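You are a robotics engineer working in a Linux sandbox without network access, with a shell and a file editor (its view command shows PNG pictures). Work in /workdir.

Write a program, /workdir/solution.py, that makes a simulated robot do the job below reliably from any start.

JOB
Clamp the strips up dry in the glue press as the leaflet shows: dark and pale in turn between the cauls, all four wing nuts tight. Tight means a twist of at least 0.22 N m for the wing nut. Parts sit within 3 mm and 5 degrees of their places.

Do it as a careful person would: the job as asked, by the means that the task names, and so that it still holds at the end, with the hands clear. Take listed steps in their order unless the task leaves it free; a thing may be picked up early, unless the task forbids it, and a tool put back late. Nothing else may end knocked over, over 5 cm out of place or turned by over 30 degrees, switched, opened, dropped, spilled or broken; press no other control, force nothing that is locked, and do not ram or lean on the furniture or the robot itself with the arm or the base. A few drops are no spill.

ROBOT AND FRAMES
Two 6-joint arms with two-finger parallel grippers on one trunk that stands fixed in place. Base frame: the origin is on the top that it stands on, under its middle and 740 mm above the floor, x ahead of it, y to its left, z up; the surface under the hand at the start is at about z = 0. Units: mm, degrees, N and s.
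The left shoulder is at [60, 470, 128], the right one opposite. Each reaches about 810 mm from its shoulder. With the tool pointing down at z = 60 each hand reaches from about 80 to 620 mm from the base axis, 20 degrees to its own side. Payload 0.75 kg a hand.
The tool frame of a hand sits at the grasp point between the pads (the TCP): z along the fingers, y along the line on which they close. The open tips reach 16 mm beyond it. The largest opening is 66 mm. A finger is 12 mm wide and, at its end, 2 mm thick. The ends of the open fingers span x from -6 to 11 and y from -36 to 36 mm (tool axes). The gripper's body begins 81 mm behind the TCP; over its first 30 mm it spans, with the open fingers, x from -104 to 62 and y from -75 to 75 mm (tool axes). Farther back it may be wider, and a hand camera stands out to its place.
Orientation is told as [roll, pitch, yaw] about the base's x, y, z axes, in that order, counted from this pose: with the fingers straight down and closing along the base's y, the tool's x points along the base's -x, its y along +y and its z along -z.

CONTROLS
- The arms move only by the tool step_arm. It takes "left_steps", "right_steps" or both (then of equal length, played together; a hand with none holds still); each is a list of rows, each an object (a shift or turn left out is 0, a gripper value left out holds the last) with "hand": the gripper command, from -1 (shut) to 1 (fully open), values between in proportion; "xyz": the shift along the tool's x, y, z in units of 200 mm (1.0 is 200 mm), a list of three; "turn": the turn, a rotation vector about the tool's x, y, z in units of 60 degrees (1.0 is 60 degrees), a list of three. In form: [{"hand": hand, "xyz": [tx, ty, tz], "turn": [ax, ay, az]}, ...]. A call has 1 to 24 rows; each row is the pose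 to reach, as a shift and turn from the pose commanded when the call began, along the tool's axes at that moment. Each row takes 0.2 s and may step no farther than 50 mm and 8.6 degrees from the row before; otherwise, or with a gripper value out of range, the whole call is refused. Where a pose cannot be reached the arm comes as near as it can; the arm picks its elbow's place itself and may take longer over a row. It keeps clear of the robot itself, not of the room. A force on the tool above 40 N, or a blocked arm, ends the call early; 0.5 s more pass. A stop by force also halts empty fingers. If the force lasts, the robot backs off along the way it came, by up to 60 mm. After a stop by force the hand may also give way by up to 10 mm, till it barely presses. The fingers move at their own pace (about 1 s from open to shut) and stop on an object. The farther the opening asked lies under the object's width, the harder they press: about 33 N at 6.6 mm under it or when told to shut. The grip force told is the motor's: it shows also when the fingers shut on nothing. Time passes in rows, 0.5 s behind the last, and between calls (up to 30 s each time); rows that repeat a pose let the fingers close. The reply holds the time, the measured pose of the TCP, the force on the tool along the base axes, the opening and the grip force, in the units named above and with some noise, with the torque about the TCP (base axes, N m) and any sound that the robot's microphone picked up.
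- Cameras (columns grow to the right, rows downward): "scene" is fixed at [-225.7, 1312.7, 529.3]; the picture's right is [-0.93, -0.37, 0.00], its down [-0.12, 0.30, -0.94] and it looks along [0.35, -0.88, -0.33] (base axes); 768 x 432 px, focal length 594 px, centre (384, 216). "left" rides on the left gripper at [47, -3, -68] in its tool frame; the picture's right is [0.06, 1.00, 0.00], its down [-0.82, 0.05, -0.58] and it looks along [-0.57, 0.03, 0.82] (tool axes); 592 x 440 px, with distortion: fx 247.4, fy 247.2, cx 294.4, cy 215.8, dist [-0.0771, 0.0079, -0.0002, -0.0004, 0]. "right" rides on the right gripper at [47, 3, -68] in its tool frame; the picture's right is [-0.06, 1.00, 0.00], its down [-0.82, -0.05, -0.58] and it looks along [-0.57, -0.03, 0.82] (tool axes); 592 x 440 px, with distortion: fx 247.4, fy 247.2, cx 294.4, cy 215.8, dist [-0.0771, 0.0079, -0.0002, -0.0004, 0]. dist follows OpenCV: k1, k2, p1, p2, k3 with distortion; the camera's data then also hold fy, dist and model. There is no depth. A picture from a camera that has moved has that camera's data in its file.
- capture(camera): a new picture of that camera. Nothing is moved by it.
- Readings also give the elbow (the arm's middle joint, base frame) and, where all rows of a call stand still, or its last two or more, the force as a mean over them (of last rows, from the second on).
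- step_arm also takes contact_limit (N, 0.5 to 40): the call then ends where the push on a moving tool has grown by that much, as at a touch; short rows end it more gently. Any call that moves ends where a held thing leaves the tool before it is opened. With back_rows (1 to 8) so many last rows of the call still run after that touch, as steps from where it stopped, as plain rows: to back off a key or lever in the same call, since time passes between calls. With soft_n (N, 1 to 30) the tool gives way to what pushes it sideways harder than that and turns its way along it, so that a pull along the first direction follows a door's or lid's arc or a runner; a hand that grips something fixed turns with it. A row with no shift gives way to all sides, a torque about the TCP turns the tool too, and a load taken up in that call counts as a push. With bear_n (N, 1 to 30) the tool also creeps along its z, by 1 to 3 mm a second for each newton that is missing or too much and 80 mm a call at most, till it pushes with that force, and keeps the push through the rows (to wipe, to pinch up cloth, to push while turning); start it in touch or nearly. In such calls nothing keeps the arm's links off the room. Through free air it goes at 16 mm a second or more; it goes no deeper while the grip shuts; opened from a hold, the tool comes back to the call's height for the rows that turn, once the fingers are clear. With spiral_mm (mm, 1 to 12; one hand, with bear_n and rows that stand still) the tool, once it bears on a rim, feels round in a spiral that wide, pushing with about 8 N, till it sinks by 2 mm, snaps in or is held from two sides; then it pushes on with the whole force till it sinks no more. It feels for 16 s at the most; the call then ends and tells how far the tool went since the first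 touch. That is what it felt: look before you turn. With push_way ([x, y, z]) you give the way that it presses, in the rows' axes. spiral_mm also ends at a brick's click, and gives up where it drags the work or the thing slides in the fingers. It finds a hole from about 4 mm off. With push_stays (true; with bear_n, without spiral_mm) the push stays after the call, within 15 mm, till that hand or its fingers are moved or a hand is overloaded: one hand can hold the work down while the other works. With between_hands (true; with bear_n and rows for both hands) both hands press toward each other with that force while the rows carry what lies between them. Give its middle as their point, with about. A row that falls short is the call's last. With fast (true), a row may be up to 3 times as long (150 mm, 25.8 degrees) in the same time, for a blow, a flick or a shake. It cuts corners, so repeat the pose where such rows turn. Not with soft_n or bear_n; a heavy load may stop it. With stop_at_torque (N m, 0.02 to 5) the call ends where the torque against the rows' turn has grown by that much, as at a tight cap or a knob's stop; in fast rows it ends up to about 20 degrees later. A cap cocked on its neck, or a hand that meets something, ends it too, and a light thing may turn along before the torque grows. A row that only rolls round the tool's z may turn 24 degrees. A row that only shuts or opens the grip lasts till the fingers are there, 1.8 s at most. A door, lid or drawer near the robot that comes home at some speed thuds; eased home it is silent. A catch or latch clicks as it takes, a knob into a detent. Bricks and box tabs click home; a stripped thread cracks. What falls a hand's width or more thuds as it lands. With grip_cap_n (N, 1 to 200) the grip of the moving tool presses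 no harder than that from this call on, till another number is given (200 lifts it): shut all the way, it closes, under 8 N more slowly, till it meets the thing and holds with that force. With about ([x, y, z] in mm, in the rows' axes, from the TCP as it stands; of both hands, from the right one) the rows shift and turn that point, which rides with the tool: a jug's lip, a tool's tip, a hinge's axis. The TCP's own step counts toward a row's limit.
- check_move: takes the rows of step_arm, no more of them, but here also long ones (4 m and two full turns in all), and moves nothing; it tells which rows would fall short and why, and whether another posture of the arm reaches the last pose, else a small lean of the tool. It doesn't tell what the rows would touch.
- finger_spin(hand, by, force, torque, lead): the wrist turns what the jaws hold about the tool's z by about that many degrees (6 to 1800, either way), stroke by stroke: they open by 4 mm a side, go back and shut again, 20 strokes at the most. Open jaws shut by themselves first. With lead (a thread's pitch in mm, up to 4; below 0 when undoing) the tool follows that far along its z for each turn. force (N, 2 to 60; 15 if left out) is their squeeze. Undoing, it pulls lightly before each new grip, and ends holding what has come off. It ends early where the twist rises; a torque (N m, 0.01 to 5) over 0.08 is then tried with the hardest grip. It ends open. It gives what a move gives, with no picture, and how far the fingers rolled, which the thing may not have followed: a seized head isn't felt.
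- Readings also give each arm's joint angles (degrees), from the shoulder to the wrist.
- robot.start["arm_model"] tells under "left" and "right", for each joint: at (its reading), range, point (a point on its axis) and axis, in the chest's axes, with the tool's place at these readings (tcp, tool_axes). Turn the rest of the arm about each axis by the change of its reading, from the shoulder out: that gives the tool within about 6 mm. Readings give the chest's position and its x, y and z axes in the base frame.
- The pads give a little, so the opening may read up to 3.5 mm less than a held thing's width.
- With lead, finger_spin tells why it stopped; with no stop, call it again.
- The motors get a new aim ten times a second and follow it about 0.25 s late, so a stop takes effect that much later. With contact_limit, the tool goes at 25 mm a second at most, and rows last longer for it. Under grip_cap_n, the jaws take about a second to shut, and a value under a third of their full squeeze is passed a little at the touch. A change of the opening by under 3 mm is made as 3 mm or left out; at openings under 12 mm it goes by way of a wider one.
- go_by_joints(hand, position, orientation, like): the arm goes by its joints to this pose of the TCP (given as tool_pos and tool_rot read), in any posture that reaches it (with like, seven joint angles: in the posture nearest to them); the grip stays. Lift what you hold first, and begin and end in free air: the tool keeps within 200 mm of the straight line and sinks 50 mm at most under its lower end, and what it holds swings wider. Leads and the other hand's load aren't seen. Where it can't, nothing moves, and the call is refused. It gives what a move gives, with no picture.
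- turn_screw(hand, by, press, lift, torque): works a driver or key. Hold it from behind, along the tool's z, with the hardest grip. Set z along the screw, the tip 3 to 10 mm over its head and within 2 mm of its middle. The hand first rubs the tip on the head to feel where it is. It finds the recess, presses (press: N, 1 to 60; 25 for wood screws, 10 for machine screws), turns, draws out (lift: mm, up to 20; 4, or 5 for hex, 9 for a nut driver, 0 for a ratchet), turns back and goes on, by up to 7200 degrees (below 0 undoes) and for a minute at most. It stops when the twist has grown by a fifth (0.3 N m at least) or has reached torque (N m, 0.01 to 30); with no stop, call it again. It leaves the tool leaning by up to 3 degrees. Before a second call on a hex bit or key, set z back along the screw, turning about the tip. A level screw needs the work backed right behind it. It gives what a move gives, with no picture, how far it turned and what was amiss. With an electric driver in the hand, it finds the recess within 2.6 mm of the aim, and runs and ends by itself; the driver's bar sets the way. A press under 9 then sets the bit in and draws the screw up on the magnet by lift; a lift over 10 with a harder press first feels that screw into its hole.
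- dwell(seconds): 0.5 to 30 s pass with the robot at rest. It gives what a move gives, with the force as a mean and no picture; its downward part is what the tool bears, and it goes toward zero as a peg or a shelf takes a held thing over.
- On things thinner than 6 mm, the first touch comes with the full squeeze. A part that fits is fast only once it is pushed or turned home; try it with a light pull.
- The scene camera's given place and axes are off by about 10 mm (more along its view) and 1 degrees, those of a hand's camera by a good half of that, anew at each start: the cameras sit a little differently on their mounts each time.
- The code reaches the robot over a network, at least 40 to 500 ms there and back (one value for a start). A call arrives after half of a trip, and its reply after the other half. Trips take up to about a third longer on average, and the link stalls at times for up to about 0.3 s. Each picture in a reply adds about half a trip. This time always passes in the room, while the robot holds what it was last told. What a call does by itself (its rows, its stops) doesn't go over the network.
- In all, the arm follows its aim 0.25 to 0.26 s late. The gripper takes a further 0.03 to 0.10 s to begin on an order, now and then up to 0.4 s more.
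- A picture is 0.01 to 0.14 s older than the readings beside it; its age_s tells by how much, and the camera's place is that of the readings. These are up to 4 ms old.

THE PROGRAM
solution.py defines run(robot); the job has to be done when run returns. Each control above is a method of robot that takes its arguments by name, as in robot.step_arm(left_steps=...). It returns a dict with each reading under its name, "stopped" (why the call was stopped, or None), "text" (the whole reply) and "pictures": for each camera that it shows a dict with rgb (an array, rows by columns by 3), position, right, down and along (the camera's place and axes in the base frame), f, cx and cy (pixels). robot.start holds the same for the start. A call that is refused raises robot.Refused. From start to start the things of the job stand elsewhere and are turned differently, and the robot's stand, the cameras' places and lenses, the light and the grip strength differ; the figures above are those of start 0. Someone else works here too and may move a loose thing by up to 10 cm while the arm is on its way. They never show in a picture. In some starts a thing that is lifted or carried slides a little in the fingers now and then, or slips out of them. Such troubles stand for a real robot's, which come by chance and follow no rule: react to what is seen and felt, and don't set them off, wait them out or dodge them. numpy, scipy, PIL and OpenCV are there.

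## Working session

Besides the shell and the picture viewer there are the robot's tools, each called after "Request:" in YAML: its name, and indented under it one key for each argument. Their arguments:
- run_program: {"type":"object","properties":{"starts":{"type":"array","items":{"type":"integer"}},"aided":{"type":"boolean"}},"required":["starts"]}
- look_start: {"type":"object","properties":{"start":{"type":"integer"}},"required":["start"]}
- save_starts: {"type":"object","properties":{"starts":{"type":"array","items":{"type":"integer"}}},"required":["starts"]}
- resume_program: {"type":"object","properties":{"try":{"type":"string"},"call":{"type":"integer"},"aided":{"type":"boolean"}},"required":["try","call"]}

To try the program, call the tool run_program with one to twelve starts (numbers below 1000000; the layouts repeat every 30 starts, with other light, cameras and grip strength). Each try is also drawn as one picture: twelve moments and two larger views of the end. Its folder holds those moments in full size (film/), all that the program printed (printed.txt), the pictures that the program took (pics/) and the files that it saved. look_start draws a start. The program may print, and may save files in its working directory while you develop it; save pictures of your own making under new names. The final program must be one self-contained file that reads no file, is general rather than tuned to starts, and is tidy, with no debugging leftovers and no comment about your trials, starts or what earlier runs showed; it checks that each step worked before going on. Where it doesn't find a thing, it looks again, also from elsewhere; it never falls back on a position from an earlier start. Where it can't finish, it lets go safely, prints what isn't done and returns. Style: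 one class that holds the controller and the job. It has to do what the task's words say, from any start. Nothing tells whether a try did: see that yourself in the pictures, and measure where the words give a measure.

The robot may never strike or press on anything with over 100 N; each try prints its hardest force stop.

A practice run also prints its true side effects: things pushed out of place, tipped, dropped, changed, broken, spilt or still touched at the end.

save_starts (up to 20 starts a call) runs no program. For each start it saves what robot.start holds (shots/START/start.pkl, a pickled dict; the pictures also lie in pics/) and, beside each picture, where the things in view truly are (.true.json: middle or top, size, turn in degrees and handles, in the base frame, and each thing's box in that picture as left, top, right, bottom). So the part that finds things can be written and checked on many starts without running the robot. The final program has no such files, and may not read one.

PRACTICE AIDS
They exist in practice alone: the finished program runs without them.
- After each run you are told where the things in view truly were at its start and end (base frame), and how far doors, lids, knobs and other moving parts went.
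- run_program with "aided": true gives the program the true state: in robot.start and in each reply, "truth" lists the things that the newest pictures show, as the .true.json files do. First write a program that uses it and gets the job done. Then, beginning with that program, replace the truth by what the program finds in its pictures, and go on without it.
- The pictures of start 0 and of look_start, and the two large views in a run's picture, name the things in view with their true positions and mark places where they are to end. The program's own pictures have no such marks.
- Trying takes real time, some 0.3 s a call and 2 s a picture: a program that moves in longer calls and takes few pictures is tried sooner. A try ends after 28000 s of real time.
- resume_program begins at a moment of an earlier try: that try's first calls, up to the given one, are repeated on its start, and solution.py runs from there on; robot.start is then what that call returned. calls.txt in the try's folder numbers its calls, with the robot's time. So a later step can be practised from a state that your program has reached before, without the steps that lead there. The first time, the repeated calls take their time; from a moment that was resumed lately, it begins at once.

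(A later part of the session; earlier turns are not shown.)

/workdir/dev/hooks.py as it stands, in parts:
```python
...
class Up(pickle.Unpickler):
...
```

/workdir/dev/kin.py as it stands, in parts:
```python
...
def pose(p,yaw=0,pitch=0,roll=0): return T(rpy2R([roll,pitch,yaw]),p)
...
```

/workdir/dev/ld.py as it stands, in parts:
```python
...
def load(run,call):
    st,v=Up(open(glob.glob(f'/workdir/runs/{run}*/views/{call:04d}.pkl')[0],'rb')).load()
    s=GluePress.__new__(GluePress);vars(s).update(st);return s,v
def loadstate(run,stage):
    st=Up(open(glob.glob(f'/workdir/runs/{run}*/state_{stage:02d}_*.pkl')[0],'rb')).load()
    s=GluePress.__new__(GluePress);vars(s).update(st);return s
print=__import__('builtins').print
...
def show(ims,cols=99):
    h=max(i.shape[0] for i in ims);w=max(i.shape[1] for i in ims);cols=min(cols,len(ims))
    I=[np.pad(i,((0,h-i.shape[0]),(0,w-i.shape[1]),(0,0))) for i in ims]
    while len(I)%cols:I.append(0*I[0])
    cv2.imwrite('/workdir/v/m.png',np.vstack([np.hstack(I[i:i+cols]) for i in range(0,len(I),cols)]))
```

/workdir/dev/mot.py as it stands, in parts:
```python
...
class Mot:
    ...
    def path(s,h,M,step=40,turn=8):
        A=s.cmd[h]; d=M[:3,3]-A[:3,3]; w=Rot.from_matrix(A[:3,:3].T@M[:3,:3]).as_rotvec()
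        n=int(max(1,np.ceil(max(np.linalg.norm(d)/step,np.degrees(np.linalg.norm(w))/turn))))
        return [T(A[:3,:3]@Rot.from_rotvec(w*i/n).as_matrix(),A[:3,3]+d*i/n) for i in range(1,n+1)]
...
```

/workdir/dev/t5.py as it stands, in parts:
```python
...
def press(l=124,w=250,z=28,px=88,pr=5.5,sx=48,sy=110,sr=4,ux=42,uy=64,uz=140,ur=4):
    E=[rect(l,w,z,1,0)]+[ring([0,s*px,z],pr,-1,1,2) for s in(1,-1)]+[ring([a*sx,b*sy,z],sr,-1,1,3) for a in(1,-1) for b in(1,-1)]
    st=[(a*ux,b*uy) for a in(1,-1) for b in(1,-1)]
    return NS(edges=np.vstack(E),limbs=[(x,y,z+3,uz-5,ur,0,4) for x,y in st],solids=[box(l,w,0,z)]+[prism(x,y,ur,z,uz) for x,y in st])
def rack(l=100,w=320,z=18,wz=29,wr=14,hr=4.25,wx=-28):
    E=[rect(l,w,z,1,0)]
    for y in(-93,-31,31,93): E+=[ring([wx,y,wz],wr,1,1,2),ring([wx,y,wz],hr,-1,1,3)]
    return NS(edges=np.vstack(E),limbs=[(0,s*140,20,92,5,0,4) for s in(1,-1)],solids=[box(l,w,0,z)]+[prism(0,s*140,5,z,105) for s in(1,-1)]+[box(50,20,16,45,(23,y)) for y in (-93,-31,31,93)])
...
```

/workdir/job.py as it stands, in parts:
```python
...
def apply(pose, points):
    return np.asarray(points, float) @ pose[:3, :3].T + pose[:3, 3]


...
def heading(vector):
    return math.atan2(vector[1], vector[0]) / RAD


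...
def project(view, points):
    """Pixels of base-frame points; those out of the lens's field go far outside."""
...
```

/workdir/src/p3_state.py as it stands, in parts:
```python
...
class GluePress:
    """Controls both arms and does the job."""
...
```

Request:
run_program:
  starts: [4,5,6,7,8,9,10,11]

```text
start 4: the program ran to its end; ended at 185 s after 83 calls; force stops 0; side effects: none; picture: runs/025_start4/film.png
truly, at the start (base frame, mm): green caul middle [321.0, 190.0, 6.0], turned 0.0 degrees; dark strip middle [288.0, 253.0, 5.0], turned -1.0 degrees; pale strip middle [294.0, -244.0, 5.0], turned 1.0 degrees; dark strip middle [217.0, 328.0, 5.0], turned -7.0 degrees; pale strip middle [174.0, -326.0, 5.0], turned -8.0 degrees; dark strip middle [312.0, 431.0, 5.0], turned -2.0 degrees; pale strip middle [274.0, -484.0, 5.0], turned 89.0 degrees; green caul middle [205.0, -158.0, 6.0], turned -10.0 degrees; cross batten middle [364.0, 82.0, 8.0], turned -87.0 degrees; cross batten middle [358.0, -99.0, 8.0], turned -97.0 degrees; guide pin middle [455.0, 130.0, 54.0], turned -89.0 degrees; guide pin middle [458.0, -149.0, 54.0], turned -89.0 degrees; wide washer middle [427.0, 83.0, 28.0], turned -89.0 degrees; wide washer middle [428.0, 21.0, 28.0], turned -89.0 degrees; wide washer middle [429.0, -41.0, 28.0], turned -89.0 degrees; wide washer middle [429.0, -103.0, 28.0], turned -89.0 degrees
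truly, at the end (base frame, mm): green caul middle [321.0, 190.0, 6.0], turned 0.0 degrees; dark strip middle [288.0, 253.0, 5.0], turned -1.0 degrees; pale strip middle [294.0, -244.0, 5.0], turned 1.0 degrees; dark strip middle [217.0, 328.0, 5.0], turned -7.0 degrees; pale strip middle [174.0, -326.0, 5.0], turned -8.0 degrees; dark strip middle [312.0, 431.0, 5.0], turned -2.0 degrees; pale strip middle [274.0, -484.0, 5.0], turned 89.0 degrees; green caul middle [205.0, -158.0, 6.0], turned -10.0 degrees; cross batten middle [364.0, 82.0, 8.0], turned -87.0 degrees; cross batten middle [358.0, -99.0, 8.0], turned -97.0 degrees; guide pin middle [455.0, 130.0, 54.0], turned -89.0 degrees; guide pin middle [458.0, -149.0, 54.0], turned -89.0 degrees; wide washer middle [427.0, 83.0, 28.0], turned -89.0 degrees; wide washer middle [428.0, 21.0, 28.0], turned -89.0 degrees; wide washer middle [429.0, -41.0, 28.0], turned -89.0 degrees; wide washer middle [429.0, -103.0, 28.0], turned -89.0 degrees
end: stage 2 call 83 pics 37 wall 146 cpu 29

start 5: the program ran to its end; ended at 191 s after 85 calls; force stops 0; side effects: none; picture: runs/025_start5/film.png
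truly, at the start (base frame, mm): green caul middle [323.0, 122.0, 6.0], turned -7.0 degrees; dark strip middle [329.0, 207.0, 5.0], turned -2.0 degrees; pale strip middle [414.0, -306.0, 5.0], turned -9.0 degrees; dark strip middle [263.0, 290.0, 5.0], turned -5.0 degrees; pale strip middle [419.0, -412.0, 5.0], turned 6.0 degrees; dark strip middle [455.0, 440.0, 5.0], turned -44.0 degrees; pale strip middle [327.0, -525.0, 5.0], turned -8.0 degrees; green caul middle [315.0, -225.0, 6.0], turned 2.0 degrees; cross batten middle [510.0, 208.0, 8.0], turned -122.0 degrees; cross batten middle [397.0, -60.0, 8.0], turned -107.0 degrees; guide pin middle [498.0, 90.0, 54.0], turned -90.0 degrees; guide pin middle [498.0, -190.0, 54.0], turned -90.0 degrees; wide washer middle [470.0, 43.0, 28.0], turned -90.0 degrees; wide washer middle [470.0, -19.0, 28.0], turned -90.0 degrees; wide washer middle [470.0, -81.0, 28.0], turned -90.0 degrees; wide washer middle [470.0, -143.0, 28.0], turned -90.0 degrees
truly, at the end (base frame, mm): green caul middle [323.0, 122.0, 6.0], turned -7.0 degrees; dark strip middle [329.0, 207.0, 5.0], turned -2.0 degrees; pale strip middle [414.0, -306.0, 5.0], turned -9.0 degrees; dark strip middle [263.0, 290.0, 5.0], turned -5.0 degrees; pale strip middle [419.0, -412.0, 5.0], turned 6.0 degrees; dark strip middle [455.0, 440.0, 5.0], turned -44.0 degrees; pale strip middle [327.0, -525.0, 5.0], turned -8.0 degrees; green caul middle [315.0, -225.0, 6.0], turned 2.0 degrees; cross batten middle [510.0, 208.0, 8.0], turned -122.0 degrees; cross batten middle [397.0, -60.0, 8.0], turned -107.0 degrees; guide pin middle [498.0, 90.0, 54.0], turned -90.0 degrees; wide washer middle [470.0, 43.0, 28.0], turned -90.0 degrees; wide washer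 middle [470.0, -19.0, 28.0], turned -90.0 degrees; wide washer middle [470.0, -81.0, 28.0], turned -90.0 degrees; wide washer middle [470.0, -143.0, 28.0], turned -90.0 degrees; wing nut middle [520.0, 43.0, 30.0], turned 0.0 degrees
end: stage 2 call 85 pics 38 wall 156 cpu 30

start 6: the program ran to its end; ended at 207 s after 83 calls; force stops 0; side effects: none; picture: runs/025_start6/film.png
truly, at the start (base frame, mm): green caul middle [281.0, 189.0, 6.0], turned -1.0 degrees; dark strip middle [269.0, 263.0, 5.0], turned 6.0 degrees; pale strip middle [318.0, -271.0, 5.0], turned -2.0 degrees; dark strip middle [338.0, 334.0, 5.0], turned 0.0 degrees; pale strip middle [338.0, -334.0, 5.0], turned 0.0 degrees; dark strip middle [383.0, 498.0, 5.0], turned -28.0 degrees; pale strip middle [314.0, -464.0, 5.0], turned 135.0 degrees; green caul middle [298.0, -194.0, 6.0], turned -3.0 degrees; cross batten middle [407.0, 74.0, 8.0], turned -83.0 degrees; cross batten middle [389.0, -65.0, 8.0], turned -72.0 degrees; guide pin middle [500.0, 128.0, 54.0], turned -89.0 degrees; guide pin middle [506.0, -152.0, 54.0], turned -89.0 degrees; wide washer middle [473.0, 81.0, 28.0], turned -89.0 degrees; wide washer middle [475.0, 19.0, 28.0], turned -89.0 degrees; wide washer middle [476.0, -43.0, 28.0], turned -89.0 degrees; wide washer middle [477.0, -105.0, 28.0], turned -89.0 degrees
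truly, at the end (base frame, mm): green caul middle [281.0, 189.0, 6.0], turned -1.0 degrees; dark strip middle [269.0, 263.0, 5.0], turned 6.0 degrees; pale strip middle [318.0, -271.0, 5.0], turned -2.0 degrees; dark strip middle [338.0, 334.0, 5.0], turned 0.0 degrees; pale strip middle [338.0, -334.0, 5.0], turned 0.0 degrees; dark strip middle [383.0, 498.0, 5.0], turned -28.0 degrees; pale strip middle [314.0, -464.0, 5.0], turned 135.0 degrees; green caul middle [298.0, -194.0, 6.0], turned -3.0 degrees; cross batten middle [407.0, 74.0, 8.0], turned -83.0 degrees; cross batten middle [389.0, -65.0, 8.0], turned -72.0 degrees; guide pin middle [500.0, 128.0, 54.0], turned -89.0 degrees; guide pin middle [506.0, -152.0, 54.0], turned -89.0 degrees; wide washer middle [473.0, 81.0, 28.0], turned -89.0 degrees; wide washer middle [475.0, 19.0, 28.0], turned -89.0 degrees; wide washer middle [476.0, -43.0, 28.0], turned -89.0 degrees; wide washer middle [477.0, -105.0, 28.0], turned -89.0 degrees
end: stage 2 call 83 pics 37 wall 165 cpu 32

start 7: the program ran to its end; ended at 183 s after 85 calls; force stops 0; side effects: none; picture: runs/025_start7/film.png
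truly, at the start (base frame, mm): green caul middle [224.0, 125.0, 6.0], turned -1.0 degrees; dark strip middle [338.0, 206.0, 5.0], turned -1.0 degrees; pale strip middle [322.0, -315.0, 5.0], turned 5.0 degrees; dark strip middle [230.0, 273.0, 5.0], turned 0.0 degrees; pale strip middle [272.0, -389.0, 5.0], turned 0.0 degrees; dark strip middle [338.0, 421.0, 5.0], turned 66.0 degrees; pale strip middle [284.0, -476.0, 5.0], turned 1.0 degrees; green caul middle [205.0, -229.0, 6.0], turned 5.0 degrees; cross batten middle [301.0, 25.0, 8.0], turned -97.0 degrees; cross batten middle [298.0, -118.0, 8.0], turned -84.0 degrees; guide pin middle [398.0, 90.0, 54.0], turned -90.0 degrees; guide pin middle [398.0, -190.0, 54.0], turned -90.0 degrees; wide washer middle [370.0, 43.0, 28.0], turned -90.0 degrees; wide washer middle [370.0, -19.0, 28.0], turned -90.0 degrees; wide washer middle [370.0, -81.0, 28.0], turned -90.0 degrees; wide washer middle [370.0, -143.0, 28.0], turned -90.0 degrees
truly, at the end (base frame, mm): green caul middle [224.0, 125.0, 6.0], turned -1.0 degrees; dark strip middle [338.0, 206.0, 5.0], turned -1.0 degrees; pale strip middle [322.0, -315.0, 5.0], turned 5.0 degrees; dark strip middle [230.0, 273.0, 5.0], turned 0.0 degrees; pale strip middle [272.0, -389.0, 5.0], turned 0.0 degrees; dark strip middle [338.0, 421.0, 5.0], turned 66.0 degrees; pale strip middle [284.0, -476.0, 5.0], turned 1.0 degrees; green caul middle [205.0, -229.0, 6.0], turned 5.0 degrees; cross batten middle [301.0, 25.0, 8.0], turned -97.0 degrees; cross batten middle [298.0, -118.0, 8.0], turned -84.0 degrees; guide pin middle [398.0, 90.0, 54.0], turned -90.0 degrees; guide pin middle [398.0, -190.0, 54.0], turned -90.0 degrees; wide washer middle [370.0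, 43.0, 28.0], turned -90.0 degrees; wide washer middle [370.0, -19.0, 28.0], turned -90.0 degrees; wide washer middle [370.0, -81.0, 28.0], turned -90.0 degrees; wing nut middle [420.0, 43.0, 30.0], turned 0.0 degrees
end: stage 2 call 85 pics 38 wall 161 cpu 31

start 8: the program ran to its end; ended at 181 s after 83 calls; force stops 0; side effects: none; picture: runs/025_start8/film.png
truly, at the start (base frame, mm): green caul middle [258.0, 168.0, 6.0], turned -7.0 degrees; dark strip middle [238.0, 252.0, 5.0], turned 0.0 degrees; pale strip middle [252.0, -266.0, 5.0], turned -3.0 degrees; dark strip middle [158.0, 345.0, 5.0], turned 15.0 degrees; pale strip middle [288.0, -334.0, 5.0], turned 0.0 degrees; dark strip middle [367.0, 506.0, 5.0], turned 157.0 degrees; pale strip middle [325.0, -451.0, 5.0], turned 31.0 degrees; green caul middle [210.0, -180.0, 6.0], turned 7.0 degrees; cross batten middle [454.0, 312.0, 8.0], turned -57.0 degrees; cross batten middle [357.0, -2.0, 8.0], turned -98.0 degrees; guide pin middle [448.0, 140.0, 54.0], turned -90.0 degrees; guide pin middle [448.0, -140.0, 54.0], turned -90.0 degrees; wide washer middle [420.0, 93.0, 28.0], turned -90.0 degrees; wide washer middle [420.0, 31.0, 28.0], turned -90.0 degrees; wide washer middle [420.0, -31.0, 28.0], turned -90.0 degrees; wide washer middle [420.0, -93.0, 28.0], turned -90.0 degrees
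truly, at the end (base frame, mm): green caul middle [258.0, 168.0, 6.0], turned -7.0 degrees; dark strip middle [238.0, 252.0, 5.0], turned 0.0 degrees; pale strip middle [252.0, -266.0, 5.0], turned -3.0 degrees; dark strip middle [158.0, 345.0, 5.0], turned 15.0 degrees; pale strip middle [288.0, -334.0, 5.0], turned 0.0 degrees; dark strip middle [367.0, 506.0, 5.0], turned 157.0 degrees; pale strip middle [325.0, -451.0, 5.0], turned 31.0 degrees; green caul middle [210.0, -180.0, 6.0], turned 7.0 degrees; cross batten middle [454.0, 312.0, 8.0], turned -57.0 degrees; cross batten middle [357.0, -2.0, 8.0], turned -98.0 degrees; guide pin middle [448.0, 140.0, 54.0], turned -90.0 degrees; guide pin middle [448.0, -140.0, 54.0], turned -90.0 degrees; wide washer middle [420.0, 93.0, 28.0], turned -90.0 degrees; wide washer middle [420.0, 31.0, 28.0], turned -90.0 degrees; wide washer middle [420.0, -31.0, 28.0], turned -90.0 degrees; wide washer middle [420.0, -93.0, 28.0], turned -90.0 degrees
end: stage 2 call 83 pics 37 wall 152 cpu 29

start 9: the program ran to its end; ended at 190 s after 83 calls; force stops 0; side effects: none; picture: runs/025_start9/film.png
truly, at the start (base frame, mm): green caul middle [267.0, 155.0, 6.0], turned 5.0 degrees; dark strip middle [289.0, 251.0, 5.0], turned 2.0 degrees; pale strip middle [286.0, -264.0, 5.0], turned -5.0 degrees; dark strip middle [315.0, 334.0, 5.0], turned -3.0 degrees; pale strip middle [301.0, -349.0, 5.0], turned 1.0 degrees; dark strip middle [382.0, 446.0, 5.0], turned -26.0 degrees; pale strip middle [297.0, -474.0, 5.0], turned -34.0 degrees; green caul middle [358.0, -189.0, 6.0], turned -4.0 degrees; cross batten middle [499.0, 295.0, 8.0], turned -178.0 degrees; cross batten middle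 [469.0, -348.0, 8.0], turned -100.0 degrees; guide pin middle [452.0, 164.0, 54.0], turned -89.0 degrees; guide pin middle [454.0, -116.0, 54.0], turned -89.0 degrees; wide washer middle [424.0, 116.0, 28.0], turned -89.0 degrees; wide washer middle [425.0, 54.0, 28.0], turned -89.0 degrees; wide washer middle [425.0, -8.0, 28.0], turned -89.0 degrees; wide washer middle [426.0, -70.0, 28.0], turned -89.0 degrees
truly, at the end (base frame, mm): green caul middle [267.0, 155.0, 6.0], turned 5.0 degrees; dark strip middle [289.0, 251.0, 5.0], turned 2.0 degrees; pale strip middle [286.0, -264.0, 5.0], turned -5.0 degrees; dark strip middle [315.0, 334.0, 5.0], turned -3.0 degrees; pale strip middle [301.0, -349.0, 5.0], turned 1.0 degrees; dark strip middle [382.0, 446.0, 5.0], turned -26.0 degrees; pale strip middle [297.0, -474.0, 5.0], turned -34.0 degrees; green caul middle [358.0, -189.0, 6.0], turned -4.0 degrees; cross batten middle [499.0, 295.0, 8.0], turned -178.0 degrees; cross batten middle [469.0, -348.0, 8.0], turned -100.0 degrees; guide pin middle [452.0, 164.0, 54.0], turned -89.0 degrees; guide pin middle [454.0, -116.0, 54.0], turned -89.0 degrees; wide washer middle [424.0, 116.0, 28.0], turned -89.0 degrees; wide washer middle [425.0, 54.0, 28.0], turned -89.0 degrees; wide washer middle [425.0, -8.0, 28.0], turned -89.0 degrees; wide washer middle [426.0, -70.0, 28.0], turned -89.0 degrees
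end: stage 2 call 83 pics 37 wall 157 cpu 30

start 10: the program ran to its end; ended at 215 s after 83 calls; force stops 0; side effects: none; picture: runs/025_start10/film.png
truly, at the start (base frame, mm): green caul middle [332.0, 183.0, 6.0], turned -12.0 degrees; dark strip middle [341.0, 271.0, 5.0], turned 1.0 degrees; pale strip middle [338.0, -260.0, 5.0], turned 0.0 degrees; dark strip middle [296.0, 365.0, 5.0], turned -2.0 degrees; pale strip middle [334.0, -343.0, 5.0], turned 9.0 degrees; dark strip middle [316.0, 480.0, 5.0], turned -20.0 degrees; pale strip middle [505.0, -461.0, 5.0], turned -176.0 degrees; green caul middle [303.0, -180.0, 6.0], turned 9.0 degrees; cross batten middle [546.0, 287.0, 8.0], turned 84.0 degrees; cross batten middle [506.0, -251.0, 8.0], turned -84.0 degrees; guide pin middle [499.0, 140.0, 54.0], turned -88.0 degrees; guide pin middle [509.0, -139.0, 54.0], turned -88.0 degrees; wide washer middle [473.0, 92.0, 28.0], turned -88.0 degrees; wide washer middle [475.0, 30.0, 28.0], turned -88.0 degrees; wide washer middle [477.0, -32.0, 28.0], turned -88.0 degrees; wide washer middle [479.0, -94.0, 28.0], turned -88.0 degrees
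truly, at the end (base frame, mm): green caul middle [332.0, 183.0, 6.0], turned -12.0 degrees; dark strip middle [341.0, 271.0, 5.0], turned 1.0 degrees; pale strip middle [338.0, -260.0, 5.0], turned 0.0 degrees; dark strip middle [296.0, 365.0, 5.0], turned -2.0 degrees; pale strip middle [334.0, -343.0, 5.0], turned 9.0 degrees; dark strip middle [316.0, 480.0, 5.0], turned -20.0 degrees; pale strip middle [505.0, -461.0, 5.0], turned -176.0 degrees; green caul middle [303.0, -180.0, 6.0], turned 9.0 degrees; cross batten middle [546.0, 287.0, 8.0], turned 84.0 degrees; cross batten middle [506.0, -251.0, 8.0], turned -84.0 degrees; guide pin middle [499.0, 140.0, 54.0], turned -88.0 degrees; guide pin middle [509.0, -139.0, 54.0], turned -88.0 degrees; wide washer middle [473.0, 92.0, 28.0], turned -88.0 degrees; wide washer middle [475.0, 30.0, 28.0], turned -88.0 degrees; wide washer middle [477.0, -32.0, 28.0], turned -88.0 degrees; wide washer middle [479.0, -94.0, 28.0], turned -88.0 degrees
end: stage 2 call 83 pics 37 wall 164 cpu 32

start 11: the program ran to its end; ended at 186 s after 85 calls; force stops 0; side effects: none; picture: runs/025_start11/film.png
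truly, at the start (base frame, mm): green caul middle [325.0, 89.0, 6.0], turned 1.0 degrees; dark strip middle [361.0, 165.0, 5.0], turned 177.0 degrees; pale strip middle [263.0, -349.0, 5.0], turned 10.0 degrees; dark strip middle [393.0, 255.0, 5.0], turned -10.0 degrees; pale strip middle [288.0, -434.0, 5.0], turned 0.0 degrees; dark strip middle [247.0, 358.0, 5.0], turned -6.0 degrees; pale strip middle [314.0, -579.0, 5.0], turned -23.0 degrees; green caul middle [235.0, -258.0, 6.0], turned -8.0 degrees; cross batten middle [337.0, -60.0, 8.0], turned -90.0 degrees; cross batten middle [483.0, -429.0, 8.0], turned -128.0 degrees; guide pin middle [448.0, 40.0, 54.0], turned -90.0 degrees; guide pin middle [448.0, -240.0, 54.0], turned -90.0 degrees; wide washer middle [420.0, -7.0, 28.0], turned -90.0 degrees; wide washer middle [420.0, -69.0, 28.0], turned -90.0 degrees; wide washer middle [420.0, -131.0, 28.0], turned -90.0 degrees; wide washer middle [420.0, -193.0, 28.0], turned -90.0 degrees
truly, at the end (base frame, mm): green caul middle [325.0, 89.0, 6.0], turned 1.0 degrees; dark strip middle [361.0, 165.0, 5.0], turned 177.0 degrees; pale strip middle [263.0, -349.0, 5.0], turned 10.0 degrees; dark strip middle [393.0, 255.0, 5.0], turned -10.0 degrees; pale strip middle [288.0, -434.0, 5.0], turned 0.0 degrees; dark strip middle [247.0, 358.0, 5.0], turned -6.0 degrees; pale strip middle [314.0, -579.0, 5.0], turned -23.0 degrees; green caul middle [235.0, -258.0, 6.0], turned -8.0 degrees; cross batten middle [337.0, -60.0, 8.0], turned -90.0 degrees; cross batten middle [483.0, -429.0, 8.0], turned -128.0 degrees; guide pin middle [448.0, 40.0, 54.0], turned -90.0 degrees; guide pin middle [448.0, -240.0, 54.0], turned -90.0 degrees; wide washer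 middle [420.0, -7.0, 28.0], turned -90.0 degrees; wide washer middle [420.0, -69.0, 28.0], turned -90.0 degrees; wide washer middle [420.0, -131.0, 28.0], turned -90.0 degrees; wide washer middle [420.0, -193.0, 28.0], turned -90.0 degrees
end: stage 2 call 85 pics 38 wall 163 cpu 31
```

```bash
cd /workdir/dev; cat > sv.py <<'EOF'
from ld import *
import json
for run in sorted(glob.glob(f'/workdir/runs/{sys.argv[1]}_*')):
    r=os.path.basename(run);st=r.split('start')[1];s=loadstate(r+'/..'+'/'+r,1) if 0 else None
    f=glob.glob(run+'/state_01_*.pkl')
    if not f: print(r,'no state');continue
    s=GluePress.__new__(GluePress);vars(s).update(Up(open(sorted(f,key=len)[0],'rb')).load())
    print(r,'press',s.press.pose[:2,3].round(),'%.1f'%heading(s.press.pose[:,0]),'rack',s.rack.pose[:2,3].round(),'walls',[round(a.wall) for a in s.arms],[ (t.name[0],*t.pose[:2,3].round().astype(int).tolist()) for t in s.things[2:12]])
EOF
python3 sv.py 025 | tr -d "'" | sed 's/, /,/g'
cat > n1.py <<'EOF'
from ld import *
I=[]
for run in sorted(glob.glob(f'/workdir/runs/025_*')):
    F=sorted(glob.glob(run+'/views/*.pkl'))[-8:]
    for k,f in enumerate(F):
        st,v=Up(open(f,'rb')).load();y=(93,93,31,31,-93,-93,-31,-31)[k]
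        u=project(v,apply(st['rack'].pose,(22.5,y,27))).astype(int)
        im=np.pad(v.rgb,((70,70),(70,70),(0,0)))[u[1]+15:u[1]+125,u[0]+15:u[0]+125,::-1]
        im=cv2.resize(im,None,fx=1.9,fy=1.9,interpolation=cv2.INTER_CUBIC);cv2.putText(im,run.split('start')[1]+':'+str(y),(3,15),0,.5,(0,255,255),1);I.append(im)
show(I,8)
EOF
python3 n1.py
```

```text
025_start10 press [295.   2.] 0.4 rack [507.   4.] walls [690,587] [(p,343,-258),(p,339,-342),(g,333,185),(g,307,-179),(p,512,-458),(d,315,483),(d,296,368),(d,341,274),(c,511,-248),(c,548,292)]
025_start11 press [ 244. -100.] -0.1 rack [ 449. -100.] walls [690,687] [(p,264,-349),(p,289,-434),(g,327,89),(g,236,-257),(p,314,-579),(d,249,359),(d,363,166),(d,395,256),(c,339,-60),(c,483,-430)]
025_start4 press [244.  -2.] 0.5 rack [457.  -9.] walls [690,594] [(p,297,-246),(p,177,-329),(g,321,189),(g,208,-161),(p,279,-486),(d,286,252),(d,214,327),(d,309,432),(c,360,-100),(c,364,82)]
025_start5 press [293. -49.] 0.6 rack [498. -47.] walls [690,637] [(p,417,-305),(p,423,-411),(g,321,123),(g,317,-224),(p,333,-525),(d,259,291),(d,326,209),(d,450,444),(c,397,-58),(c,507,212)]
025_start6 press [282.  -1.] 0.1 rack [493. -12.] walls [695,592] [(p,328,-335),(p,309,-272),(p,305,-465),(g,269,189),(g,288,-195),(d,257,263),(d,327,334),(d,371,499),(c,397,74),(c,378,-66)]
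025_start7 press [194. -51.] -0.1 rack [399. -51.] walls [690,640] [(p,273,-390),(p,323,-317),(p,284,-478),(g,225,125),(g,205,-230),(d,231,273),(d,339,421),(d,339,206),(c,302,24),(c,299,-119)]
025_start8 press [245.  -5.] -0.2 rack [451.  -6.] walls [692,597] [(p,254,-272),(p,289,-340),(p,326,-457),(g,261,163),(g,212,-186),(d,161,341),(d,241,247),(d,372,502),(c,359,-8),(c,458,306)]
025_start9 press [241.  -1.] -0.0 rack [451.  22.] walls [690,592] [(p,284,-266),(p,299,-350),(p,295,-476),(g,356,-191),(g,265,154),(d,287,251),(d,313,334),(d,380,446),(c,497,294),(c,467,-350)]
```

View /workdir/v/m.png

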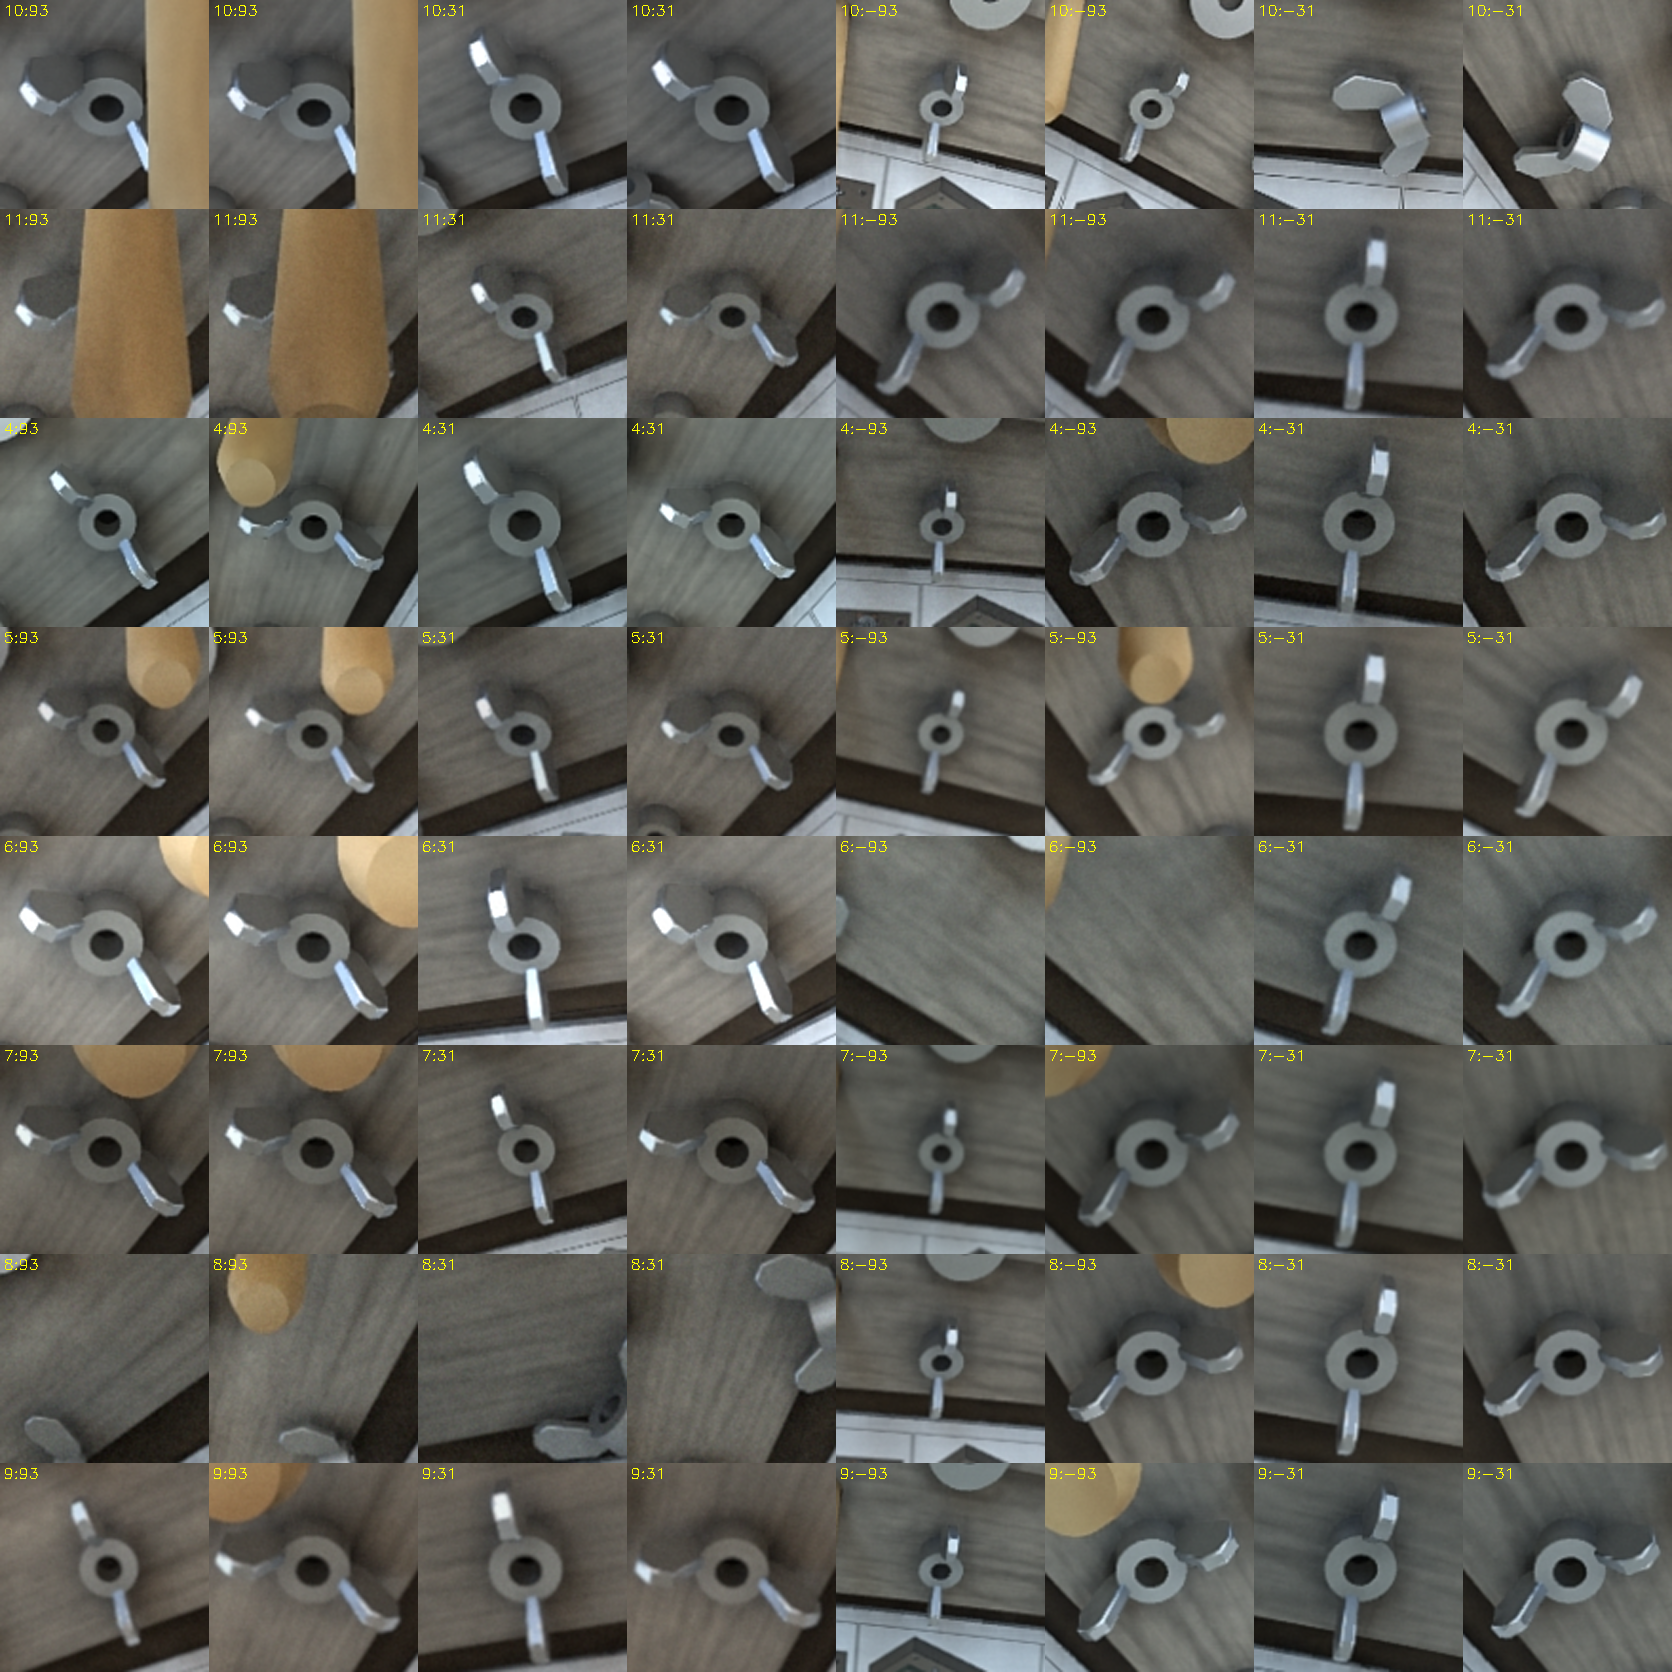

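```bash
cd /workdir/dev; cat > n2.py <<'EOF'
from ld import *
I=[]
for r,ks in (('6',(4,6,7)),('8',(0,2,3))):
    F=sorted(glob.glob(f'/workdir/runs/025_start{r}/views/*.pkl'))[-8:]
    for k in ks:
        st,v=Up(open(F[k],'rb')).load();I.append(np.ascontiguousarray(v.rgb[:300,:,::-1]))
show(I,3)
EOF
python3 n2.py
```

```text
(no output)
```

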